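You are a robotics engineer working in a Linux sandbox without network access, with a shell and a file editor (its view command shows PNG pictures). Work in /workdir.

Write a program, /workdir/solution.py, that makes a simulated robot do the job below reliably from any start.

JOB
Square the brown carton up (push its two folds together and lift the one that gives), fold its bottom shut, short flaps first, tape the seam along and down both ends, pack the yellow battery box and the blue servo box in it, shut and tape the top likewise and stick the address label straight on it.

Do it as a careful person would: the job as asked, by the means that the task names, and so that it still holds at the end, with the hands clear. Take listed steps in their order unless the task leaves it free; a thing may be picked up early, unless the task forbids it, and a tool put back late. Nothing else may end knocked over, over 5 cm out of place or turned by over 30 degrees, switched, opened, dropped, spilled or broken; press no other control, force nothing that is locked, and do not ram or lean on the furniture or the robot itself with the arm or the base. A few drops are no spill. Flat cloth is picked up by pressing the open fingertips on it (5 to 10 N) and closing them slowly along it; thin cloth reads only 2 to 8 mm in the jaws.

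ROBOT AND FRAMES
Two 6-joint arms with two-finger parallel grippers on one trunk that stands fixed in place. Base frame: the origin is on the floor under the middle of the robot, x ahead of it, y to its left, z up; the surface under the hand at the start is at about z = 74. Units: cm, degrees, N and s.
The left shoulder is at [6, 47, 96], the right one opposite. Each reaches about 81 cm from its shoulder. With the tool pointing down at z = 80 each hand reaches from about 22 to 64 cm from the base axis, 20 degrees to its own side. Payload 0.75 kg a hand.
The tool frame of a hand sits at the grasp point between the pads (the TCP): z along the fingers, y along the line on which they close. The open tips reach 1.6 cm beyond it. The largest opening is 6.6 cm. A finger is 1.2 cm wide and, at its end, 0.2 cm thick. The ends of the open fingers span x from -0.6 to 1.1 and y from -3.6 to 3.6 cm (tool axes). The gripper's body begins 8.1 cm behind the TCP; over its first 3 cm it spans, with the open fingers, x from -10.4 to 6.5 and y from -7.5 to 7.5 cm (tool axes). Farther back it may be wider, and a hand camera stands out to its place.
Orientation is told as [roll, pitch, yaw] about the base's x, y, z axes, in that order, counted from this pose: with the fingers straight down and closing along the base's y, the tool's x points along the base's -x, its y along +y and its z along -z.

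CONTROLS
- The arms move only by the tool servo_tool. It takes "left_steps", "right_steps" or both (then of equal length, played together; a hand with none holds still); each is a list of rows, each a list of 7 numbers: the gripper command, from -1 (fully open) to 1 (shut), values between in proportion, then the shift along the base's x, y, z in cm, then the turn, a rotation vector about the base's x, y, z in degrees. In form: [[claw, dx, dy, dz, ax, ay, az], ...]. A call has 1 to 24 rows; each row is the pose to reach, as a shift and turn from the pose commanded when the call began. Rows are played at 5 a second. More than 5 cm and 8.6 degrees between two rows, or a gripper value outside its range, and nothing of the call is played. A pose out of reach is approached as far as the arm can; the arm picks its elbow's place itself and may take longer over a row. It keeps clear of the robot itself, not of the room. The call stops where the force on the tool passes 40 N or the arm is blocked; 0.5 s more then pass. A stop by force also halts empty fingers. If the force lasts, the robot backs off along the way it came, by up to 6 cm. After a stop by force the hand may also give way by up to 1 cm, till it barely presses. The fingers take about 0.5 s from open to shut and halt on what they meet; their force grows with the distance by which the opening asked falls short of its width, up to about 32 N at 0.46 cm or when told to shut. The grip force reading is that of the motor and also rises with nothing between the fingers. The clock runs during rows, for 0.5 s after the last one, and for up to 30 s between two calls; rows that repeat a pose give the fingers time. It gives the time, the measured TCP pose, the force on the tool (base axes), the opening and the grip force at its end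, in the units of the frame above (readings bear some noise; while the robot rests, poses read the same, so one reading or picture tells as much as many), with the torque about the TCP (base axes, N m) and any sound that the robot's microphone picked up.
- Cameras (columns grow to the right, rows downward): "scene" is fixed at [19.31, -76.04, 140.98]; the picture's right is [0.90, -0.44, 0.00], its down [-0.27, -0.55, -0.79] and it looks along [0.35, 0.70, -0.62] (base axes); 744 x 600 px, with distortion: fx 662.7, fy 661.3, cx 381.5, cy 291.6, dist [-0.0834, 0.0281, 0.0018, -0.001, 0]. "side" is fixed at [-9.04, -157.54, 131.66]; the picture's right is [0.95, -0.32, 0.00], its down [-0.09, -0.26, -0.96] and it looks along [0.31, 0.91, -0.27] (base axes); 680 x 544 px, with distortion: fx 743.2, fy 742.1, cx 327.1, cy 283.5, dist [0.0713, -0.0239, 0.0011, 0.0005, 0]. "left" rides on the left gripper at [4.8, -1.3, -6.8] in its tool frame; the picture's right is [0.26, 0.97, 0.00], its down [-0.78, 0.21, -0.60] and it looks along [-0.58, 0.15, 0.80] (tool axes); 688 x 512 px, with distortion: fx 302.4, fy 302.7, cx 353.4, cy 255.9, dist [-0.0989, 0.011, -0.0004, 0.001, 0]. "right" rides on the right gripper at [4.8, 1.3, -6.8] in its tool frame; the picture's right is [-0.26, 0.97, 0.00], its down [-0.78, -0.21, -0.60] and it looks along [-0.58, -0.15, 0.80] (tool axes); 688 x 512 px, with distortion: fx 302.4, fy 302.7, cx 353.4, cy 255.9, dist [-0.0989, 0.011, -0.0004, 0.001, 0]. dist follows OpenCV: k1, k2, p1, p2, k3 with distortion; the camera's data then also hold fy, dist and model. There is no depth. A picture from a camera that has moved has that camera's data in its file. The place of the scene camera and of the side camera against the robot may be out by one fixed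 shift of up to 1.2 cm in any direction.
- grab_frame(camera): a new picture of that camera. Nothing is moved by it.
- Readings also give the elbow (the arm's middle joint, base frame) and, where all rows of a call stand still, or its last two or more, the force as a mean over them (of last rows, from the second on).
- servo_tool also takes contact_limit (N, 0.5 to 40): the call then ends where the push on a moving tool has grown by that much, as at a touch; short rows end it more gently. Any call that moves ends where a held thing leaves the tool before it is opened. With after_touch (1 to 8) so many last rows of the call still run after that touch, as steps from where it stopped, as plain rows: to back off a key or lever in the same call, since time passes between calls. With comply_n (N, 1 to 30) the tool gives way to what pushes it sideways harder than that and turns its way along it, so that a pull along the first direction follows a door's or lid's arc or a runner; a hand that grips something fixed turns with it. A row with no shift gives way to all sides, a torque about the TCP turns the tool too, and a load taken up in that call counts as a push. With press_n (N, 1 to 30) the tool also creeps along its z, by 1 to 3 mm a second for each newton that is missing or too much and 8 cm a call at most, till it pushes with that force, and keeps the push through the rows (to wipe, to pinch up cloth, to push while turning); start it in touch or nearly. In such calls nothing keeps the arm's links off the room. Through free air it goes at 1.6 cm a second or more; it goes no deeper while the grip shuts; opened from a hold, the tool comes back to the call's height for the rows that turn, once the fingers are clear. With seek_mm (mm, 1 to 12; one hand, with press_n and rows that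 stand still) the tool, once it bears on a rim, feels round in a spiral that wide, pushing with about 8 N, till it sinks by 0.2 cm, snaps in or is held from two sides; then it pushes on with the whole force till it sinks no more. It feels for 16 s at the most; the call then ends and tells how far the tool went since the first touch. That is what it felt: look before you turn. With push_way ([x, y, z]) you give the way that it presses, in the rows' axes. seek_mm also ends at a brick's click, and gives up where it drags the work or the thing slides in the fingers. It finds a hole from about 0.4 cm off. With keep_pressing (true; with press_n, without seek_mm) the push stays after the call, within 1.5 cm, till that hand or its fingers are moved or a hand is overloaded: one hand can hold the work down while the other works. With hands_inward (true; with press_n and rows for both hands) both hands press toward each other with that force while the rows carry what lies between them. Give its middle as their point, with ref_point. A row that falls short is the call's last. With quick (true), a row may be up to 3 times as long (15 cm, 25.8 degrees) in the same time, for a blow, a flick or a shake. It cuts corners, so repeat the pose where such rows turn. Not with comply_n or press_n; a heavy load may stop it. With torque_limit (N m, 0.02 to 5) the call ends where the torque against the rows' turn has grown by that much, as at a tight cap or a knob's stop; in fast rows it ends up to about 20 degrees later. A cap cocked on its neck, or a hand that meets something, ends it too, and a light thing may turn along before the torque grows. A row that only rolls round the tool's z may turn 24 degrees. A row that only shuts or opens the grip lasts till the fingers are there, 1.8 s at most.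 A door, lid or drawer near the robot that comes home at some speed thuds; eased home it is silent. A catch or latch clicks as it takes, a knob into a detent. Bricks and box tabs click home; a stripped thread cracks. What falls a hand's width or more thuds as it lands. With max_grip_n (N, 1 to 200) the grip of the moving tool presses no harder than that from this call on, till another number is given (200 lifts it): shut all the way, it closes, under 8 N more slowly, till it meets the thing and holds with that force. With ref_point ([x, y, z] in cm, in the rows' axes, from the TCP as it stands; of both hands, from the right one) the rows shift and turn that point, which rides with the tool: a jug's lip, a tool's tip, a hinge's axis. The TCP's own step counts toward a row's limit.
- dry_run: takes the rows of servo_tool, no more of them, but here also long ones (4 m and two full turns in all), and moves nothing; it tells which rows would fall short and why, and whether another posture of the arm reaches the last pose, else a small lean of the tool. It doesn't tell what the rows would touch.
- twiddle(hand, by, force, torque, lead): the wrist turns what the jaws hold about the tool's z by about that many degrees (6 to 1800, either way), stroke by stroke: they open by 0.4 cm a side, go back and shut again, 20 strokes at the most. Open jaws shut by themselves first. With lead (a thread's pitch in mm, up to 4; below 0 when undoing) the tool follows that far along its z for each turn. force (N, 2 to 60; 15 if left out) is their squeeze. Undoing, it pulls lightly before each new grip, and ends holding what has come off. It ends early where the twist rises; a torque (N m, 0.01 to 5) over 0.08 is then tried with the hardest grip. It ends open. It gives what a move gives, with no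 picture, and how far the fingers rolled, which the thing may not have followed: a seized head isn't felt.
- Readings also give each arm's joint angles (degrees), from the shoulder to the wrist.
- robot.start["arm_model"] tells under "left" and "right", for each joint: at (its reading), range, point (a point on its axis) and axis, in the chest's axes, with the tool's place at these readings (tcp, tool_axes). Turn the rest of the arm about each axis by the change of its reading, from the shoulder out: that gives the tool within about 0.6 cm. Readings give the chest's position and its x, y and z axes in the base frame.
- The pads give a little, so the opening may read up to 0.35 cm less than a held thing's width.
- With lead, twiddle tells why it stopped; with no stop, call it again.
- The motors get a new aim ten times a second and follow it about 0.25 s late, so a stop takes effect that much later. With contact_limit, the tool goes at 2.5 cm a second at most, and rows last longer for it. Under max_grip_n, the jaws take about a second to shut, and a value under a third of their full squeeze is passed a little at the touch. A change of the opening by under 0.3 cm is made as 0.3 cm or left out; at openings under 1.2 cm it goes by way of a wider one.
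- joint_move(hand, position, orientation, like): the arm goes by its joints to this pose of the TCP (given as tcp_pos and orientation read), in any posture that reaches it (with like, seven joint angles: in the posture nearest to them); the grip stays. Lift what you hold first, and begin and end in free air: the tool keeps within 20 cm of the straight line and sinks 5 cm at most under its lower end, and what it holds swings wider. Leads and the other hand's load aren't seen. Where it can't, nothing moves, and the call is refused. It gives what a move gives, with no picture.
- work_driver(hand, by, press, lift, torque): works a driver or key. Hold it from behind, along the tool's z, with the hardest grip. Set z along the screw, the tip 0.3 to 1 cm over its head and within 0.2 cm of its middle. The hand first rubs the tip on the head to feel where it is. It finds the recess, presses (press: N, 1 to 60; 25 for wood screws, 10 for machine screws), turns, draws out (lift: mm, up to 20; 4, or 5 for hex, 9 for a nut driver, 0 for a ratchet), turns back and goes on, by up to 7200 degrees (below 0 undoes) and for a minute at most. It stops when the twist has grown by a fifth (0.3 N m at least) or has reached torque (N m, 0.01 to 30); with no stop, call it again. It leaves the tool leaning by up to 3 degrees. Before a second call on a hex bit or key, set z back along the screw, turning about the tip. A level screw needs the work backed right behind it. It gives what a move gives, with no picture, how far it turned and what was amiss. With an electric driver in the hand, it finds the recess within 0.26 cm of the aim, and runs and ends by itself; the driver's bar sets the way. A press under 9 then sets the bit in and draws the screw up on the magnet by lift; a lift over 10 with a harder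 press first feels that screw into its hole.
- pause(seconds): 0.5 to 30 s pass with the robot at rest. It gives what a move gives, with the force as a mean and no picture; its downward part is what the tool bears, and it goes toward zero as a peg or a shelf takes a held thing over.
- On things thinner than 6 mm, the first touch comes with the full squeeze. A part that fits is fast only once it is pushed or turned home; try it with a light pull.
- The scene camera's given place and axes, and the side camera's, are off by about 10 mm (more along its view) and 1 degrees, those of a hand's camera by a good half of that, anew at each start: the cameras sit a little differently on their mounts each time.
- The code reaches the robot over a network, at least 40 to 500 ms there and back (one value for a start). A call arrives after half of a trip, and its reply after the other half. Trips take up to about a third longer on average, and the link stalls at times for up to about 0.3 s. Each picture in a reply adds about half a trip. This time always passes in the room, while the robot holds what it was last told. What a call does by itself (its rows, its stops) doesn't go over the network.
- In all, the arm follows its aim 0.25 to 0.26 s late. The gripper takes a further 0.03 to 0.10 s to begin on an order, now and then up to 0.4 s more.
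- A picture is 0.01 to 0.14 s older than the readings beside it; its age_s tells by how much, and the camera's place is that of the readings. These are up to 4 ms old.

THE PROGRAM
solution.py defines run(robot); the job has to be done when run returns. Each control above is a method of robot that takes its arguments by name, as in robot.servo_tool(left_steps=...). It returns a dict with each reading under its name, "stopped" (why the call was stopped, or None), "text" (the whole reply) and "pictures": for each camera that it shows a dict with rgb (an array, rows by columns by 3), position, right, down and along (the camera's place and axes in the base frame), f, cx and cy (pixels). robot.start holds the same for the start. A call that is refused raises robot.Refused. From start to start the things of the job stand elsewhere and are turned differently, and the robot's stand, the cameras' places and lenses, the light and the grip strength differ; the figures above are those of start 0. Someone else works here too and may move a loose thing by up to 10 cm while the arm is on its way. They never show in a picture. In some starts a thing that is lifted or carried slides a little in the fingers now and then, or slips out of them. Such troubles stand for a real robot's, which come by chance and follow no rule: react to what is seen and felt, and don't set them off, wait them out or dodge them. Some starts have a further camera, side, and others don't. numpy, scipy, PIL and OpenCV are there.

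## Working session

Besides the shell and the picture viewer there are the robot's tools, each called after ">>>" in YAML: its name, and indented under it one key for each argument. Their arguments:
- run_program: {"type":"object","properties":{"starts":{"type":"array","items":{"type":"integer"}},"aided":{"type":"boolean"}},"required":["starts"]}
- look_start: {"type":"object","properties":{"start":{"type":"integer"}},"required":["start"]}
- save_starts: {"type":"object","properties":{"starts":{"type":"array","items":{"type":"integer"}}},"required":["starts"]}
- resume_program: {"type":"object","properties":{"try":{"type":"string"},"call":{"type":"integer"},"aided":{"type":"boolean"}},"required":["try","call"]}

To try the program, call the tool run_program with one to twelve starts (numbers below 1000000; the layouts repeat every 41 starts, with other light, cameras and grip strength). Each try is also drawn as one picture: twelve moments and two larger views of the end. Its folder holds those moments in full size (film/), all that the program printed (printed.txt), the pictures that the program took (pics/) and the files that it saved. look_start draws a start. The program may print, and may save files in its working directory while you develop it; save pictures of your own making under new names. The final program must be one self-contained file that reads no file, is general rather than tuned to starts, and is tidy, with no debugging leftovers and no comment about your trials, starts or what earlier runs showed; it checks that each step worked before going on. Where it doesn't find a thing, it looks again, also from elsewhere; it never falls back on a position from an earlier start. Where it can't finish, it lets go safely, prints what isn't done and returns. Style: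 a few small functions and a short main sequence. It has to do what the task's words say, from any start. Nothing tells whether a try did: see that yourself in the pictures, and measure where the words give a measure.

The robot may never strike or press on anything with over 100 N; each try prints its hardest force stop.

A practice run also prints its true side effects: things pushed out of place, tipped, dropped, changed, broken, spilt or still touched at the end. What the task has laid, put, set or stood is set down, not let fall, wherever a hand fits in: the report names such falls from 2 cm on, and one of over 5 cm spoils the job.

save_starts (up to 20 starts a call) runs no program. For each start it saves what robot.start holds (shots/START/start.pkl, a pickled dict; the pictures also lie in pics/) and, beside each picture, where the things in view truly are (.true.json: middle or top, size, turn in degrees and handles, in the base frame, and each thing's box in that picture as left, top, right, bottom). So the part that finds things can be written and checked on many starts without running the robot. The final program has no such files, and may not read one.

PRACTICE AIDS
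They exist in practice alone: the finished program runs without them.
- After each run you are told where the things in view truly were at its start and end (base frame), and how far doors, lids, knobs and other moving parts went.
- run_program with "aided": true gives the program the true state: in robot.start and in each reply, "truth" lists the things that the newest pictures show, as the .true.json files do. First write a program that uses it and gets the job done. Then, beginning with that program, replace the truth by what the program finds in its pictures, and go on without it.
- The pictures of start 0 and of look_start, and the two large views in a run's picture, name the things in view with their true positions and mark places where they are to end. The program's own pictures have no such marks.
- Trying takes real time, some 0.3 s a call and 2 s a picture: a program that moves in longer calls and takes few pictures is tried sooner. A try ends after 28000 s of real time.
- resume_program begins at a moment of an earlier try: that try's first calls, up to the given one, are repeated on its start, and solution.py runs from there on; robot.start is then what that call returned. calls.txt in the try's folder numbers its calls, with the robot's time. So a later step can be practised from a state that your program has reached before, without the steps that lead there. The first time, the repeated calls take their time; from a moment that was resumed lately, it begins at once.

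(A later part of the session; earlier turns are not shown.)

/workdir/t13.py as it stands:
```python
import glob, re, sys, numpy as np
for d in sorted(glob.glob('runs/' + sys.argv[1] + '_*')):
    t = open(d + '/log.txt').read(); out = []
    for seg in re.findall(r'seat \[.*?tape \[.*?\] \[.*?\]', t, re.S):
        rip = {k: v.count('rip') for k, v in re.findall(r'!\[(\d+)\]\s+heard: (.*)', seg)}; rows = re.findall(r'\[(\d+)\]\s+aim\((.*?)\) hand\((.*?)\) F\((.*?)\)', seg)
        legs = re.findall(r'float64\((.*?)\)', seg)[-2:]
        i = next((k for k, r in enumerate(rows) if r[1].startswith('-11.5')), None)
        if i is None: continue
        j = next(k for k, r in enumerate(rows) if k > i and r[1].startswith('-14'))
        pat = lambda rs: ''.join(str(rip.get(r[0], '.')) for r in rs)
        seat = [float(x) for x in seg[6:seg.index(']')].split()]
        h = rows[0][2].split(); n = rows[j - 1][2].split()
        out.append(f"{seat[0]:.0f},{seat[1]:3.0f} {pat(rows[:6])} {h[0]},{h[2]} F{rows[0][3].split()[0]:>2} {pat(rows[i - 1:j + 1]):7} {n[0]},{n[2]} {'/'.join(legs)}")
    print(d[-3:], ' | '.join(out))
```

>>> run_program:
  starts: [1034,1036,300,268,1013,262]
  aided: true

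```text
start 1034: the program ran to its end; ended at 2386 s after 1010 calls; force stops 0; side effects: none; picture: runs/146_start1034/film.png
truly, at the start (base frame, cm): yellow battery box middle [41.2, 6.6, 75.7], turned -98.0 degrees; brown carton inside top [42.7, -11.6, 81.3], turned -117.0 degrees; blue servo box middle [33.1, 8.1, 75.4], turned 82.0 degrees; address label middle [56.3, 8.3, 81.5], turned -94.0 degrees; brown carton back bottom flap middle [32.7, -22.2, 75.1], turned to 0.0 degrees (shut 90.0, open 0.0); brown carton left bottom flap middle [40.7, -7.2, 74.8], turned to 0.0 degrees (shut 90.0, open 0.0); brown carton right bottom flap middle [31.6, -25.1, 74.4], turned to -0.0 degrees (shut 90.0, open 0.0); brown carton back wall middle [39.9, -25.9, 75.1], turned to 178.0 degrees (shut 90.0, open 0.0); brown carton front bottom flap middle [39.0, -9.7, 74.2], turned to 0.0 degrees (shut 90.0, open 0.0); label feeder middle [58.9, 8.2, 77.7], turned -94.0 degrees; brown carton right wall middle [38.5, -28.6, 74.4], turned to 2.0 degrees (shut 90.0, open 0.0); brown carton left wall middle [47.6, -10.7, 74.8], turned to 2.0 degrees (shut 90.0, open 0.0); brown carton back top flap middle [47.2, -29.6, 75.1], turned to 0.0 degrees (shut 90.0, open 0.0); brown carton right top flap middle [45.5, -32.1, 74.4], turned to -0.0 degrees (shut 90.0, open 0.0); brown carton front top flap middle [53.5, -17.1, 74.2], turned to 0.0 degrees (shut 90.0, open 0.0); brown carton left top flap middle [54.5, -14.2, 74.8], turned to 0.0 degrees (shut 90.0, open 0.0)
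truly, at the end (base frame, cm): brown carton middle [34.6, -18.6, 78.7], turned 159.0 degrees; address label middle [35.7, -14.4, 83.5], turned -112.0 degrees; red tape gun middle [45.9, -45.6, 76.9], turned -4.0 degrees
truly, parts that move: brown carton back bottom flap turns from 90 (shut) to 0 (open) degrees: 0 at the start, -46.9 to 90.6 on the way, 90 at the end; brown carton left bottom flap turns from 90 (shut) to 0 (open) degrees: 0 at the start, 0 to 169.8 on the way, 91.1 at the end; brown carton right bottom flap turns from 90 (shut) to 0 (open) degrees: -0 at the start, -0.7 to 170.9 on the way, 95.7 at the end; brown carton back wall turns from 90 (shut) to 0 (open) degrees: 178 at the start, 45 to 178 on the way, 92.7 at the end; brown carton front bottom flap turns from 90 (shut) to 0 (open) degrees: 0 at the start, -2.2 to 90.6 on the way, 90 at the end; brown carton right wall turns from 90 (shut) to 0 (open) degrees: 2 at the start, 2 to 135 on the way, 87.3 at the end; brown carton left wall turns from 90 (shut) to 0 (open) degrees: 2 at the start, 2 to 135 on the way, 87.3 at the end; brown carton back top flap turns from 90 (shut) to 0 (open) degrees: 0 at the start, -0.7 to 90.5 on the way, 90.4 at the end

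start 1036: the program ran to its end; ended at 2143 s after 917 calls; force stops 0; side effects: none; picture: runs/146_start1036/film.png
truly, at the start (base frame, cm): brown carton middle [37.4, -12.0, 74.2], turned -93.0 degrees; yellow battery box middle [48.5, 8.2, 75.7], turned -40.0 degrees; brown carton inside top [33.4, -11.8, 81.3], turned -93.0 degrees; blue servo box middle [35.8, 4.8, 75.4], turned 81.0 degrees; address label middle [63.4, 8.4, 81.5], turned -90.0 degrees; brown carton back wall middle [36.6, -26.0, 75.1], turned to 178.0 degrees (shut 90.0, open 0.0); brown carton left wall middle [37.6, -9.0, 74.8], turned to 2.0 degrees (shut 90.0, open 0.0); brown carton back top flap middle [44.8, -26.5, 75.1], turned to 0.0 degrees (shut 90.0, open 0.0); brown carton front top flap middle [45.5, -12.5, 74.2], turned to 0.0 degrees (shut 90.0, open 0.0); brown carton left top flap middle [45.3, -9.5, 74.8], turned to 0.0 degrees (shut 90.0, open 0.0); brown carton back bottom flap middle [28.5, -25.6, 75.1], turned to 0.0 degrees (shut 90.0, open 0.0); brown carton front bottom flap middle [29.3, -11.6, 74.2], turned to 0.0 degrees (shut 90.0, open 0.0); brown carton left bottom flap middle [29.8, -8.6, 74.8], turned to 0.0 degrees (shut 90.0, open 0.0); brown carton right wall middle [36.5, -29.0, 74.4], turned to 2.0 degrees (shut 90.0, open 0.0); brown carton right top flap middle [44.2, -29.4, 74.4], turned to -0.0 degrees (shut 90.0, open 0.0); brown carton right bottom flap middle [28.8, -28.6, 74.4], turned to -0.0 degrees (shut 90.0, open 0.0)
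truly, at the end (base frame, cm): brown carton middle [33.8, -18.5, 78.7], turned 161.0 degrees; yellow battery box middle [36.0, -11.2, 76.1], turned -109.0 degrees; brown carton inside top [36.2, -11.7, 74.8], turned 161.0 degrees; blue servo box middle [36.3, -9.9, 79.2], turned 71.0 degrees; address label middle [34.8, -14.6, 83.5], turned -110.0 degrees; red tape gun middle [45.3, -44.4, 76.9], turned 9.0 degrees
truly, parts that move: brown carton back wall turns from 90 (shut) to 0 (open) degrees: 178 at the start, 45 to 178 on the way, 92.6 at the end; brown carton left wall turns from 90 (shut) to 0 (open) degrees: 2 at the start, 2 to 135 on the way, 87.4 at the end; brown carton back top flap turns from 90 (shut) to 0 (open) degrees: 0 at the start, -0.2 to 90.4 on the way, 90.3 at the end; brown carton front top flap turns from 90 (shut) to 0 (open) degrees: 0 at the start, -2.3 to 90.5 on the way, 90.3 at the end; brown carton left top flap turns from 90 (shut) to 0 (open) degrees: 0 at the start, 0 to 167.8 on the way, 93.5 at the end; brown carton back bottom flap turns from 90 (shut) to 0 (open) degrees: 0 at the start, -50.6 to 90.5 on the way, 90 at the end; brown carton front bottom flap turns from 90 (shut) to 0 (open) degrees: 0 at the start, -1.1 to 90.8 on the way, 90 at the end; brown carton left bottom flap turns from 90 (shut) to 0 (open) degrees: 0 at the start, 0 to 166.8 on the way, 91.5 at the end

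start 300: the program ran to its end; ended at 2298 s after 920 calls; force stops 0; side effects: none; picture: runs/146_start300/film.png
truly, at the start (base frame, cm): brown carton middle [37.1, 2.3, 74.2], turned -90.0 degrees; yellow battery box middle [39.3, 23.7, 75.7], turned -106.0 degrees; brown carton inside top [33.2, 2.3, 81.3], turned -90.0 degrees; blue servo box middle [30.3, 22.2, 75.4], turned 24.0 degrees; address label middle [51.9, 19.0, 81.5], turned -102.0 degrees; brown carton back bottom flap middle [29.0, -11.7, 75.1], turned to 0.0 degrees (shut 90.0, open 0.0); brown carton front bottom flap middle [29.0, 2.3, 74.2], turned to 0.0 degrees (shut 90.0, open 0.0); brown carton left bottom flap middle [29.4, 5.3, 74.8], turned to 0.0 degrees (shut 90.0, open 0.0); brown carton back wall middle [37.2, -11.7, 75.1], turned to 178.0 degrees (shut 90.0, open 0.0); brown carton right bottom flap middle [29.4, -14.7, 74.4], turned to -0.0 degrees (shut 90.0, open 0.0); brown carton left wall middle [37.1, 5.3, 74.8], turned to 2.0 degrees (shut 90.0, open 0.0); brown carton right wall middle [37.2, -14.7, 74.4], turned to 2.0 degrees (shut 90.0, open 0.0); brown carton back top flap middle [45.3, -11.7, 75.1], turned to 0.0 degrees (shut 90.0, open 0.0); label feeder middle [54.4, 18.5, 77.7], turned -102.0 degrees; brown carton left top flap middle [44.9, 5.3, 74.8], turned to 0.0 degrees (shut 90.0, open 0.0); brown carton front top flap middle [45.3, 2.3, 74.2], turned to 0.0 degrees (shut 90.0, open 0.0)
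truly, at the end (base frame, cm): brown carton middle [35.0, -19.4, 78.7], turned 161.0 degrees; yellow battery box middle [37.5, -11.6, 76.1], turned -109.0 degrees; brown carton inside top [37.4, -12.6, 74.8], turned 161.0 degrees; blue servo box middle [37.8, -10.8, 79.2], turned -110.0 degrees; address label middle [36.1, -15.3, 83.5], turned -110.0 degrees; red tape gun middle [42.7, -32.9, 76.9], turned -1.0 degrees; label feeder middle [54.4, 18.5, 77.7], turned -102.0 degrees
truly, parts that move: brown carton back bottom flap turns from 90 (shut) to 0 (open) degrees: 0 at the start, -47.9 to 90.6 on the way, 90 at the end; brown carton front bottom flap turns from 90 (shut) to 0 (open) degrees: 0 at the start, -1.9 to 90.9 on the way, 90 at the end; brown carton left bottom flap turns from 90 (shut) to 0 (open) degrees: 0 at the start, 0 to 170 on the way, 94.1 at the end; brown carton back wall turns from 90 (shut) to 0 (open) degrees: 178 at the start, 45 to 178 on the way, 92.8 at the end; brown carton right bottom flap turns from 90 (shut) to 0 (open) degrees: -0 at the start, -0.5 to 170.9 on the way, 96.4 at the end; brown carton left wall turns from 90 (shut) to 0 (open) degrees: 2 at the start, 2 to 135 on the way, 87.2 at the end; brown carton right wall turns from 90 (shut) to 0 (open) degrees: 2 at the start, 2 to 135 on the way, 87.2 at the end; brown carton back top flap turns from 90 (shut) to 0 (open) degrees: 0 at the start, -0.6 to 90.4 on the way, 90.3 at the end

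start 268: the program ran to its end; ended at 2302 s after 898 calls; force stops 1, the hardest at 44 N; side effects: none; picture: runs/146_start268/film.png
truly, at the start (base frame, cm): brown carton middle [30.7, -10.5, 74.2], turned -81.0 degrees; yellow battery box middle [38.0, 10.5, 75.7], turned -92.0 degrees; brown carton inside top [26.8, -11.2, 81.3], turned -81.0 degrees; blue servo box middle [29.7, 9.3, 75.4], turned -49.0 degrees; address label middle [50.3, 11.3, 81.5], turned -70.0 degrees; brown carton left wall middle [30.3, -7.5, 74.8], turned to 2.0 degrees (shut 90.0, open 0.0); brown carton back wall middle [33.0, -24.3, 75.1], turned to 178.0 degrees (shut 90.0, open 0.0); brown carton left top flap middle [37.9, -6.3, 74.8], turned to 0.0 degrees (shut 90.0, open 0.0); brown carton front top flap middle [38.8, -9.2, 74.2], turned to 0.0 degrees (shut 90.0, open 0.0); brown carton left bottom flap middle [22.6, -8.8, 74.8], turned to 0.0 degrees (shut 90.0, open 0.0); brown carton back top flap middle [41.1, -23.0, 75.1], turned to 0.0 degrees (shut 90.0, open 0.0); brown carton front bottom flap middle [22.7, -11.8, 74.2], turned to 0.0 degrees (shut 90.0, open 0.0); brown carton back bottom flap middle [25.0, -25.6, 75.1], turned to 0.0 degrees (shut 90.0, open 0.0); red tape gun middle [42.8, -38.6, 76.9], turned 2.0 degrees; label feeder middle [52.7, 12.1, 77.7], turned -70.0 degrees
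truly, at the end (base frame, cm): brown carton middle [34.5, -19.4, 78.7], turned 161.0 degrees; yellow battery box middle [36.3, -11.9, 76.1], turned -109.0 degrees; brown carton inside top [36.9, -12.7, 74.8], turned 161.0 degrees; blue servo box middle [37.1, -10.6, 79.2], turned -110.0 degrees; address label middle [35.6, -15.5, 83.5], turned -110.0 degrees; red tape gun middle [43.1, -39.0, 76.9], turned 1.0 degrees
truly, parts that move: brown carton left wall turns from 90 (shut) to 0 (open) degrees: 2 at the start, 2 to 135 on the way, 87.2 at the end; brown carton back wall turns from 90 (shut) to 0 (open) degrees: 178 at the start, 45 to 178 on the way, 92.8 at the end; brown carton left top flap turns from 90 (shut) to 0 (open) degrees: 0 at the start, -1.4 to 170.3 on the way, 96.7 at the end; brown carton front top flap turns from 90 (shut) to 0 (open) degrees: 0 at the start, -0.3 to 90.6 on the way, 90.5 at the end; brown carton left bottom flap turns from 90 (shut) to 0 (open) degrees: 0 at the start, 0 to 170 on the way, 94.6 at the end; brown carton back top flap turns from 90 (shut) to 0 (open) degrees: 0 at the start, -2.4 to 90.6 on the way, 90.4 at the end; brown carton front bottom flap turns from 90 (shut) to 0 (open) degrees: 0 at the start, -1.2 to 90.8 on the way, 90 at the end; brown carton back bottom flap turns from 90 (shut) to 0 (open) degrees: 0 at the start, -48.4 to 90.6 on the way, 90 at the end

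start 1013: the program ran to its end; ended at 1153 s after 481 calls; force stops 0; side effects: parcel front bottom is still touched; picture: runs/146_start1013/film.png
truly, at the start (base frame, cm): yellow battery box middle [44.3, 7.0, 75.7], turned -48.0 degrees; brown carton inside top [43.5, -10.1, 81.3], turned -117.0 degrees; blue servo box middle [33.1, 4.9, 75.4], turned 8.0 degrees; address label middle [63.4, 7.6, 81.5], turned -88.0 degrees; brown carton back bottom flap middle [33.5, -20.7, 75.1], turned to 0.0 degrees (shut 90.0, open 0.0); brown carton front bottom flap middle [39.8, -8.2, 74.2], turned to 0.0 degrees (shut 90.0, open 0.0); brown carton right bottom flap middle [32.5, -23.6, 74.4], turned to -0.0 degrees (shut 90.0, open 0.0); brown carton left bottom flap middle [41.5, -5.7, 74.8], turned to 0.0 degrees (shut 90.0, open 0.0); brown carton back wall middle [40.8, -24.3, 75.1], turned to 178.0 degrees (shut 90.0, open 0.0); brown carton right wall middle [39.4, -27.1, 74.4], turned to 2.0 degrees (shut 90.0, open 0.0); brown carton left wall middle [48.4, -9.2, 74.8], turned to 2.0 degrees (shut 90.0, open 0.0); brown carton back top flap middle [48.1, -28.0, 75.1], turned to 0.0 degrees (shut 90.0, open 0.0); brown carton right top flap middle [46.4, -30.5, 74.4], turned to -0.0 degrees (shut 90.0, open 0.0); brown carton front top flap middle [54.3, -15.5, 74.2], turned to 0.0 degrees (shut 90.0, open 0.0); brown carton left top flap middle [55.3, -12.6, 74.8], turned to 0.0 degrees (shut 90.0, open 0.0); label feeder middle [66.0, 7.7, 77.7], turned -88.0 degrees
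truly, at the end (base frame, cm): brown carton middle [25.3, -60.7, 81.6], turned -44.0 degrees; yellow battery box middle [48.0, -43.6, 75.7], turned -161.0 degrees; brown carton inside top [23.8, -65.9, 87.7], turned -44.0 degrees; blue servo box middle [34.8, -43.0, 75.4], turned 85.0 degrees; address label middle [63.4, 7.6, 81.5], turned -88.0 degrees; brown carton back top flap middle [40.9, -65.2, 80.5], turned to -0.4 degrees (shut 90.0, open 0.0); brown carton left top flap middle [29.1, -54.1, 85.4], turned to -0.4 degrees (shut 90.0, open 0.0); brown carton back wall middle [35.0, -70.7, 79.5], turned to 167.4 degrees (shut 90.0, open 0.0); brown carton front top flap middle [31.2, -55.2, 82.5], turned to 0.6 degrees (shut 90.0, open 0.0); brown carton right top flap middle [42.4, -66.9, 77.5], turned to 1.3 degrees (shut 90.0, open 0.0); brown carton left wall middle [23.5, -59.3, 84.6], turned to 12.6 degrees (shut 90.0, open 0.0); brown carton right wall middle [36.8, -72.1, 76.6], turned to 12.6 degrees (shut 90.0, open 0.0); red tape gun middle [44.6, -58.3, 76.9], turned 0.0 degrees; brown carton back bottom flap middle [29.1, -76.2, 78.6], turned to 0.9 degrees (shut 90.0, open 0.0); brown carton left bottom flap middle [17.9, -64.6, 83.7], turned to 0.1 degrees (shut 90.0, open 0.0); brown carton front bottom flap middle [19.4, -66.3, 80.7], turned to 0.7 degrees (shut 90.0, open 0.0)
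truly, parts that move: brown carton back bottom flap turns from 90 (shut) to 0 (open) degrees: 0 at the start, -3.4 to 1.2 on the way, 0.9 at the end; brown carton front bottom flap turns from 90 (shut) to 0 (open) degrees: 0 at the start, 0 to 0.9 on the way, 0.7 at the end; brown carton right bottom flap turns from 90 (shut) to 0 (open) degrees: -0 at the start, -0 to 0.7 on the way, -0 at the end; brown carton left bottom flap turns from 90 (shut) to 0 (open) degrees: 0 at the start, 0 to 0.1 on the way, 0.1 at the end; brown carton back wall turns from 90 (shut) to 0 (open) degrees: 178 at the start, 164.3 to 178 on the way, 167.4 at the end; brown carton right wall turns from 90 (shut) to 0 (open) degrees: 2 at the start, 2 to 15.7 on the way, 12.6 at the end; brown carton left wall turns from 90 (shut) to 0 (open) degrees: 2 at the start, 2 to 15.7 on the way, 12.6 at the end; brown carton back top flap turns from 90 (shut) to 0 (open) degrees: 0 at the start, -0.4 to 0 on the way, -0.4 at the end

start 262: the program ran to its end; ended at 2469 s after 948 calls; force stops 0; side effects: none; picture: runs/146_start262/film.png
truly, at the start (base frame, cm): brown carton middle [49.7, -18.3, 74.2], turned -101.0 degrees; yellow battery box middle [35.3, -0.9, 75.7], turned -176.0 degrees; brown carton inside top [45.8, -17.5, 81.3], turned -101.0 degrees; blue servo box middle [35.6, 8.6, 75.4], turned -177.0 degrees; address label middle [48.7, 1.2, 81.5], turned -98.0 degrees; brown carton front bottom flap middle [41.7, -16.7, 74.2], turned to 0.0 degrees (shut 90.0, open 0.0); brown carton left bottom flap middle [42.7, -13.9, 74.8], turned to 0.0 degrees (shut 90.0, open 0.0); brown carton back bottom flap middle [39.1, -30.5, 75.1], turned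 to 0.0 degrees (shut 90.0, open 0.0); brown carton right bottom flap middle [39.0, -33.5, 74.4], turned to -0.0 degrees (shut 90.0, open 0.0); brown carton left wall middle [50.3, -15.3, 74.8], turned to 2.0 degrees (shut 90.0, open 0.0); brown carton back wall middle [47.1, -32.0, 75.1], turned to 178.0 degrees (shut 90.0, open 0.0); brown carton right wall middle [46.6, -35.0, 74.4], turned to 2.0 degrees (shut 90.0, open 0.0); label feeder middle [51.2, 0.9, 77.7], turned -98.0 degrees; brown carton left top flap middle [57.9, -16.7, 74.8], turned to 0.0 degrees (shut 90.0, open 0.0); brown carton front top flap middle [57.7, -19.8, 74.2], turned to 0.0 degrees (shut 90.0, open 0.0); brown carton back top flap middle [55.1, -33.5, 75.1], turned to 0.0 degrees (shut 90.0, open 0.0)
truly, at the end (base frame, cm): brown carton middle [33.5, -20.5, 78.7], turned 158.0 degrees; blue servo box middle [36.3, -11.9, 79.2], turned -112.0 degrees; address label middle [34.6, -15.7, 83.5], turned -112.0 degrees; red tape gun middle [43.5, -51.4, 76.9], turned 6.0 degrees; brown carton front top flap middle [34.8, -17.2, 83.3], turned to 90.5 degrees (shut 90.0, open 0.0)
truly, parts that move: brown carton front bottom flap turns from 90 (shut) to 0 (open) degrees: 0 at the start, -1.4 to 90.7 on the way, 90 at the end; brown carton left bottom flap turns from 90 (shut) to 0 (open) degrees: 0 at the start, 0 to 168.6 on the way, 90.2 at the end; brown carton back bottom flap turns from 90 (shut) to 0 (open) degrees: 0 at the start, -55.3 to 90.7 on the way, 90 at the end; brown carton right bottom flap turns from 90 (shut) to 0 (open) degrees: -0 at the start, -0.5 to 172 on the way, 95.6 at the end; brown carton left wall turns from 90 (shut) to 0 (open) degrees: 2 at the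 start, 2 to 135 on the way, 87.2 at the end; brown carton back wall turns from 90 (shut) to 0 (open) degrees: 178 at the start, 45 to 178 on the way, 92.8 at the end; brown carton right wall turns from 90 (shut) to 0 (open) degrees: 2 at the start, 2 to 135 on the way, 87.2 at the end; brown carton left top flap turns from 90 (shut) to 0 (open) degrees: 0 at the start, -0.2 to 163.6 on the way, 97.3 at the end
```

```bash
cd /workdir && cp final/solution_v3.py solution.py; python3 t13.py 146; sed -n '/^== 3/,$p' runs/146_start1013/log.txt | grep -v "^   fits" | cut -c1-200 | head -48; ls runs/146_start1013/*.png | head -20 | xargs -n1 basename | tr '\n' ' '
```

```text
013 
034 45, -8 .1.11. 9.8,-4.4 F10 .....1... -8.8,-3.3 6.2/6.5 | 46, -8 .1.11. 9.7,-4.2 F10 ......... -8.8,-3.2 8.0/1.0 | 48, -1 1...1. 10.1,-4.4 F10 ...1.2. -9.4,-3.4 8.0/8.0
036 47,  0 .111.. 10.1,-4.5 F10 ...1.1. -9.6,-3.6 6.7/6.5 | 48,  0 1111.. 9.9,-4.5 F10 ...1.2. -9.7,-3.6 8.0/8.0
262 52, -0 11.... 10.0,-4.5 F11 ..1.1.  -10.1,-3.7 6.5/6.5 | 49, -1 1.11.. 9.8,-4.3 F10 ..1...  -9.8,-3.4 8.0/8.0
268 47, -3 ..1111 10.1,-4.6 F10 ...1.1. -9.3,-3.8 6.5/6.7 | 43, -9 111... 10.2,-4.5 F12 .....111. -9.0,-3.7 8.0/8.0
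300 48, -0 1.1... 10.0,-4.5 F10 ....1... -10.0,-3.8 6.5/6.5 | 50, -0 1111.. 10.0,-4.5 F12 ..1.2.  -10.2,-3.6 8.0/8.0
== 3 squaring the carton up (t=371)
[162] seen R(7.1 -9.6 18.4) lag(0.0 0.1 0.0) F(7 -1 -1) lw=2 C(47.2 -11.3 74.2) -116 t0
[167] pressed R(11.9 0.0 1.2) lag(0.1 -0.0 -1.0) F(8 -4 18) lw=2 C(47.3 -11.3 74.3) -116 t1
[170] dragged R(7.1 1.7 1.3) lag(0.3 -0.8 -1.1) F(10 -1 12) lw=2 C(39.6 -8.0 74.2) -60 t0
CKPT s2 call 171 time 407.6
[179] seen R(7.3 -9.4 18.8) lag(-0.0 -0.1 -0.3) F(-1 8 -0) lw=2 C(39.6 -7.9 74.2) -60 t0
   hop [ 43.92   8.91 141.8   14.51 -10.9   64.38] [ 43.7   8.8 141.5  13.2 -10.1  64.9] time_s: 429.6 left_tcp_pos: [27.87, 41.83, 106.3] left_orientation: [0.8, -2.3, 
   confirm [ 0.65 -0.74 -0.14] 0.81
   landed right 0.78 aim 0.28 lag 0.5 F 0 4.9
[203] at edge L(3.3 -1.6 1.1) lag(-1.3 -0.4 -2.3) F(-5 -1 14) R(13.5 -9.1 3.1) lag(-0.1 -0.2 -0.3) F(2 -5 4) lw=2 C(40.1 -8.8 74.2) -60 t0
[204] flap 55 L(3.3 -1.6 1.1) lag(-1.3 -0.4 -2.3) F(-5 -0 13) R(13.6 -5.9 9.2) lag(-0.2 0.1 -0.0) F(1 -1 -7) lw=2 C(40.1 -8.8 74.2) -60 t0
[205] flap off L(3.3 -1.6 1.1) lag(-1.3 -0.4 -2.3) F(-4 0 14) R(13.9 -12.0 4.8) lag(0.0 -0.2 -0.0) F(1 5 -8) lw=2 C(40.1 -8.8 74.2) -60 t0
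[209] in L(3.3 -1.6 1.1) lag(-1.3 -0.4 -2.3) F(-3 -1 13) R(19.5 -8.8 1.5) lag(-0.0 -0.3 -0.2) F(0 -4 4) lw=2 C(40.1 -8.8 74.2) -60 t0
   landed right 0.57 aim 0.06 lag 0.42 F 4 7.3
[215] pinned L(2.2 -1.7 3.8) lag(-0.2 -0.3 0.0) F(9 2 -6) R(19.3 -8.6 1.0) lag(0.2 -0.5 -0.5) F(0 -3 7) lw=2 C(39.8 -8.3 74.5) -60 t2
   landed left -0.11 aim -0.82 lag 0.65 F 4 12.7
[228] ready L(-8.1 -4.0 2.6) lag(-0.0 -0.0 0.0) F(1 -0 2) R(19.3 -8.4 1.0) lag(0.1 -0.7 -0.5) F(-1 -2 6) lw=2 C(39.8 -8.3 74.5) -60 t2
[229] under L(-6.1 -4.1 2.7) lag(0.5 0.0 0.6) F(-14 0 2) R(19.5 -8.4 1.0) lag(-0.1 -0.8 -0.5) F(3 -2 8) lw=2 C(40.1 -9.0 74.8) -60 t3
[230] lifted L(-4.1 -3.2 8.8) lag(1.9 -0.9 4.4) F(-28 7 -5) R(20.8 -7.8 2.1) lag(-1.4 -1.3 -1.6) F(11 -14 26) lw=2 C(41.7 -9.9 79.3) -61 t13
[231] lowered L(-9.7 -4.0 3.4) lag(0.0 -0.0 0.1) F(8 0 -6) R(19.6 -8.3 1.0) lag(-0.1 -0.8 -0.6) F(1 -0 4) lw=3 C(40.1 -9.0 74.6) -60 t3
[232] out L(-9.8 -4.0 3.5) lag(0.1 -0.1 0.1) F(8 1 -5) R(19.4 -13.4 2.7) lag(-0.0 -0.1 0.1) F(1 3 -9) lw=2 C(35.5 -11.5 75.0) -60 t4
   hop [ 25.58   4.65 133.72  -5.03  13.64  86.87] [ 25.4   6.6 134.5  -4.9  13.3  86.9] time_s: 512.4 left_tcp_pos: [30.56, -0.71, 96.13] left_orientation: [-42.7, 0.6,
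CKPT s2 call 236 time 516.0
[246] seen R(8.1 -10.5 19.3) lag(0.0 0.1 -0.0) F(1 8 -2) bbf=-1 ftf=1 lw=3 C(19.1 -8.0 88.1) -27 t29
[246] seen R(8.1 -10.5 19.3) lag(0.0 0.1 -0.0) F(1 8 -2) bbf=-1 ftf=1 lw=3 C(19.1 -8.0 88.1) -27 t29
   carton [ 47.25 -15.   -84.2 ] [ 47.23 -16.68 -87.14] 0.3240222507837113
   carton [ 48.98 -16.42 -85.82] [ 47.95 -17.   -90.28] 0.346197475694521
   carton [ 41.79   7.04 -88.94] [ 41.67   7.2  -88.81] 0.4382506818306467
   carton [ 54.18 -18.67 -94.81] [ 52.11 -17.75 -94.  ] 0.4342164670150967
   carton [ 43.15  21.12 -88.2 ] [ 43.94  21.23 -86.19] 0.4491616557035502
   carton [ 51.23 -14.27 -93.21] [ 52.25 -15.68 -93.33] 0.46641771729612075
   carton [ 36.82   7.72 -90.4 ] [ 36.76   7.66 -90.14] 0.5851134126955493
   carton [ 61.75 -29.02 -85.81] [ 62.03 -30.94 -87.4 ] 0.48701473463072253
   carton [ 62.21 -50.26 -91.58] [ 61.39 -49.5  -87.83] 0.2940591493147574
not to be seen: carton
FAILED at ['1320 square_up', '1166 see_lying', '884 locate']
[295]  bbf=1 lw=13 rtf=1 C(25.0 -59.6 82.0) -42 t24
[307] seen R(6.8 -9.8 19.9) lag(-0.1 0.1 -0.2) F(-2 8 0) bbf=1 lw=13 rtf=1 C(25.0 -59.7 82.0) -42 t24
[307] seen R(6.8 -9.8 19.9) lag(-0.1 0.1 -0.2) F(-2 8 0) bbf=1 lw=13 rtf=1 C(25.0 -59.7 82.0) -42 t24
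   carton [ 37.8   -1.71 -89.99] [ 39.39  -1.33 -90.96] 0.36616860686459457
   carton [ 41.85  -4.75 -92.87] [ 40.44  -3.3  -95.48] 0.35503318703247766
   carton [ 41.8    7.05 -88.96] [ 41.68   7.26 -88.97] 0.44186302239199665
   carton [ 54.22 -18.38 -95.16] [ 52.12 -17.85 -94.1 ] 0.4382991754836946
   carton [ 43.12  21.16 -87.92] [ 43.15  21.22 -87.89] 0.5857635083829715
   carton [ 51.33 -13.7  -93.36] [ 52.01 -15.59 -91.35] 0.4371302766325561
   carton [ 36.8    7.71 -90.3 ] [ 36.75   7.64 -90.17] 0.5935490419672922
   carton [ 61.75 -28.46 -85.86] [ 61.84 -28.4  -87.04] 0.47617738723884584
   carton [ 46.4  -39.71 -68.28] [ 47.44 -37.51 -73.36] 0.3609396101312766
295_fail_scene.png 296_fail_side.png 297_fail_left.png 298_fail_right.png 356_fail_scene.png 357_fail_side.png 358_fail_left.png 359_fail_right.png 416_fail_scene.png 417_fail_side.png 418_fail_left.png 419_fail_right.png 477_fail_scene.png 478_fail_side.png 479_fail_left.png 480_fail_right.png film.png 
```

```bash
cd /workdir && cat src/f_square.py | sed -n 1,175p
```

```text
# ---------------------------------------------------------------- squaring the carton up

MOUTH = HEIGHT / 2 + FLAP       # from the carton's middle to the ends of its long flaps


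def feeder_corners(bot, pose):
    """Where the corners of the label and its feeder are, seen from a pose."""
    return Frame(pose).local(placed(FEEDER[:2], bot.places['label'][None]).reshape(-1, 3))[:, :2]


def feeder_gap(bot, poses):
    """How far the label and its feeder keep from the far side and the left end of the flat carton at each pose."""
    return np.array([(feeder_corners(bot, pose) * [-1, 1] - (LENGTH / 2, MOUTH)).max(1).min() for pose in poses])


def opening_place(bot):
    """Where both hands work well on the flat carton."""
    for shift in np.arange(0, 1.01, 0.05):
        pose = np.array([38.5, -8, -60]) + shift * np.array([-3.6, -9, 3 + 16 * shift])
        if feeder_gap(bot, [pose])[0] > 2.7:
            break
    return pose


def see_lying(bot):
    """Looks at the lying carton and notes its corner angle. Gives its frame and the angle of its nearest flap."""
    guess, corner = Frame(bot.places['carton']), bot.corner
    make_way(bot, bot.R)
    views = look(bot, bot.R, guess.at(7 * cos(corner), 0, 7 * sin(corner)), 30 + 4 * sin(corner),
                 0.2 * guess.v - (0.6 + corner / 130) * guess.u - UP, 0.6 * guess.v - UP)
    shapes = sorted(((2, 0), (2, -25), (10, -25), (30, -25), (55, -25), (82, -25)), key=lambda s: abs(s[0] - corner))
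    for reach, likely in ((2, shapes[:2]), (5, shapes)):
        fits = [fit(views, lying_carton, (*guess.pose, a, flap), (reach, reach, 2 * reach, 2 + a / 12, 2 - flap / 3),
                    1500 * reach) for a, flap in likely]
        print('   fits', *[f'{x} {s:.2f}' for x, s in fits])  #DEV
        x, score = max(fits, key=lambda f: f[1])
        tr(bot, 'seen')  #DEV
        if score > 0.7 - reach / 50:
            bot.places['carton'], bot.corner = x[:3], x[3]
            return Frame(x[:3]), x[4]
    carton, bot.corner = locate(bot, 'carton'), 2
    return carton, 0


def drag_carton(bot, carton, goal):
    """Two fingertips draw the flat carton over the table and turn it, keeping it off the feeder."""
    arm, t = bot.R, np.linspace(0, 1, 37)[:, None]
    stir = 360 * t * np.ceil(abs(goal[2] - carton.pose[2]) / 27)        # it follows a turn only while it slides
    circles = 2 * (cos(stir) - 1) * heading(35) + 2 * sin(stir) * heading(125)
    paths = [carton.pose + t * (goal - carton.pose) + circles - k * sin(180 * t) * [0.5, 1, 0] for k in range(7)]
    path = max(paths, key=lambda poses: min(feeder_gap(bot, poses[6:]).min(), 1.5))
    stops = [(Frame(pose).at(12, 0, 0.2), turn(UP, pose[2] + 90) @ DOWN) for pose in path]
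    p, R = stops[0]
    make_way(bot, arm)
    bot.travel({arm: (p + 12 * UP, R, OPEN)})
    bot.reach({arm: [(p + 2.5 * UP,)]})
    bot.check(bot.move(arm, p, step=0.7))
    peek(bot, 'pressed')  #DEV
    bot.check(bot.go({arm: stops}, step=1, sweep=3))
    peek(bot, 'dragged')  #DEV
    bot.check(bot.move(arm, arm.aim + 4 * UP, step=1, free=True))
    bot.places['carton'] = goal


def blade(way, dip):
    """Tool axes with the fingers pointing that way and dipped below the level, one finger under the other."""
    return tool(cos(dip) * way - sin(dip) * UP, -UP)


def hold_flat(bot, carton):
    """The left fingertips press the lying carton on the table, as near to its middle as they reach."""
    arm = bot.L
    u = next((u for u in (2, 1, 0, -1) if arm.slack(carton.at(u, -2, 1.3), arm.aim_R) > 9), -2)
    bot.reach({arm: [(point(arm.aim, TABLE + 9),), (carton.at(u, -2, 6), None, SHUT), (carton.at(u, -2, 4.4),)]})
    bot.check(bot.move(arm, carton.at(u, -2, 0.8), step=0.6))
    bot.bear(arm, 17 - u)


def lift_flap(bot, carton):
    """A right fingertip gets under the upper layer's near flap and bends it up."""
    arm, R = bot.R, blade(carton.v, 40)
    middle = R @ [0, -2, 0]         # from the lower fingertip to between the fingers
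    middle = middle + bot.feel(arm, carton.at(12.5, -MOUTH - 0.75, 0.1) + middle)

    def at_edge(angle, lead):
        edge = carton.at(12.5, -HEIGHT / 2 - FLAP * cos(angle), 0.75 + FLAP * sin(angle))
        return edge + R @ [0, -lead, 0.75] + middle,

    bot.check(bot.go({arm: [(carton.at(12.5, -MOUTH - 0.45, 0.5) + middle,), at_edge(0, 0.25)]}, step=0.3))
    peek(bot, 'at edge')  #DEV
    bot.check(bot.go({arm: [at_edge(a, 1.1) for a in range(5, 56, 5)]}, step=0.5))
    peek(bot, 'flap 55')  #DEV
    bot.check(bot.go({arm: [at_edge(a, 0) for a in (45, 30, 15)] + [(carton.at(13, -13.7, 2.5) + middle,)]}, step=1))
    peek(bot, 'flap off')  #DEV


def lift_fold(bot, carton):
    """A left fingertip gets under the left fold, swings it up and lets it down again."""
    arm, R = bot.L, bot.L.aim_R

    def under(angle, radius):
        return carton.at(LENGTH / 2 - radius * cos(angle), -3, radius * sin(angle)) + middle,

    middle = R @ [0, -OPEN / 2 - 0.3, 0]
    bot.check(bot.move(arm, under(0, 21.8)[0] + 4 * UP, R, OPEN, free=True))
    middle = middle + bot.feel(arm, *under(0, 21.8))
    bot.reach({arm: [under(0.7, 21.4)]}, step=0.3)
    peek(bot, 'ready')  #DEV
    bot.check(bot.go({arm: [under(0.8, 19.6), under(3, 18.9)]}, step=0.4))
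    peek(bot, 'under')  #DEV
    bot.check(bot.go({arm: [under(a, 18.9) for a in range(5, 36, 5)]}, step=0.8))
    peek(bot, 'lifted')  #DEV
    bot.check(bot.go({arm: [under(a, 19) for a in range(30, 0, -5)] + [under(3, 23)]}, step=1.2))
    peek(bot, 'lowered')  #DEV


def prise_open(bot, carton):
    """Lifts the left fold while the lower layer is pinned down, so that the walls keep a little apart."""
    L, R = bot.arms
    bot.travel({R: (carton.at(12.5, -12, 8), blade(carton.v, 40) @ FLIP, 4)}, like=np.array([30, 0, 160, 0, -40, 90]))
    bot.travel({L: (carton.at(-2, -2, 13), blade(heading(-89), 47), SHUT)})
    hold_flat(bot, carton)
    carton = confirm(bot, R, flat_carton, carton)
    lift_flap(bot, carton)
    pin = carton.at(18.5, -9.3, 0.4)
    bot.reach({R: [(pin - 3.7 * carton.v + 1.1 * UP, None, SHUT)]}, step=0.8)
    bot.check(bot.move(R, pin + 0.9 * UP, step=0.6))
    peek(bot, 'in')  #DEV
    bot.check(bot.move(L, L.aim + 5 * UP, free=True))
    bot.sink(R, pin, 1, 0.25)       # lightly, or the fingertip digs in
    peek(bot, 'pinned')  #DEV
    if R.p[2] > pin[2] + 0.6:
        raise Trouble('the upper flap has not come up')
    lift_fold(bot, carton)
    bot.check(bot.go({R: [(pin + 1.1 * UP,), (pin - 4.4 * carton.v + 2.4 * UP,)]}, step=0.6, free=True))
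    peek(bot, 'out')  #DEV
    rise(bot, L, R)
    bot.corner = 9


def right_fold(carton, angle, u, up):
    """A point near the outer edge of the right fold when the carton's corners have this angle."""
    return carton.at(LENGTH / 2 + WIDTH * cos(angle) + u, -0.5, CARD + WIDTH * sin(angle) + up)


def meet_folds(bot, carton, p, R):
    """The left fingertips come to the left fold, and the right hand to this pose. Gives the left hand's way out."""
    left = slant(heading(-87), 42)
    stop = carton.at(-LENGTH / 2 - 0.3, -0.5, extent(left, SHUT, -UP) + 0.2)
    bot.travel({bot.L: (stop - 3 * carton.u + 13 * UP, left, SHUT), bot.R: (point(p, max(p[2] + 6, 86)), R, OPEN)})
    bot.reach({bot.L: [(stop - 2 * carton.u + UP,), (stop - 1.2 * carton.u,)], bot.R: [(p + 2 * UP,), (p,)]}, step=1.2)
    bot.check(bot.move(bot.L, stop, step=0.4))
    return {bot.L: [(stop - 2 * carton.u + 3 * Y + 2.5 * UP,), (stop - 5 * carton.u + 9 * Y + 15 * UP,)]}


def push_folds(bot, carton, corner):
    """Pushes the folds together and lifts the right one, which gives: on past square, as the walls spring back."""
    def behind(angle, push, press):
        lean = np.interp(angle, (15, 60, 95, 125), (12, 0, -25, -41))
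        R, depth = turn(carton.v, lean) @ upright, min(0.9, angle / 10)
        edge = right_fold(carton, angle, CARD + depth * sin(18 - lean) - push, -depth * cos(18 - lean) - press)
        return edge - R @ FINGER[int(R[:, 0] @ carton.u < 0)], R

    def pushing(angles):
        return {bot.R: [behind(a, np.interp(a, (10, 40, 80, 95), (1.6, 1.1, 0.9, 0.5)),
                               np.interp(a, (10, 30), (0, 0.6))) for a in angles if a > corner]}

    upright = bot.R.easier(carton.at(15, 0, 8), tool(-UP, carton.v))
    away, lags = meet_folds(bot, carton, *behind(corner, -1.5, 0)), []
    for push in np.arange(0.6, 3.1, 0.2):       # till the carton lies against the left hand
        bot.check(bot.move(bot.R, *behind(corner, push, 0), step=0.4))
        lags.append((bot.R.p - bot.R.aim) @ carton.u)
        if lags[-1] > min(lags) + 0.3:
```

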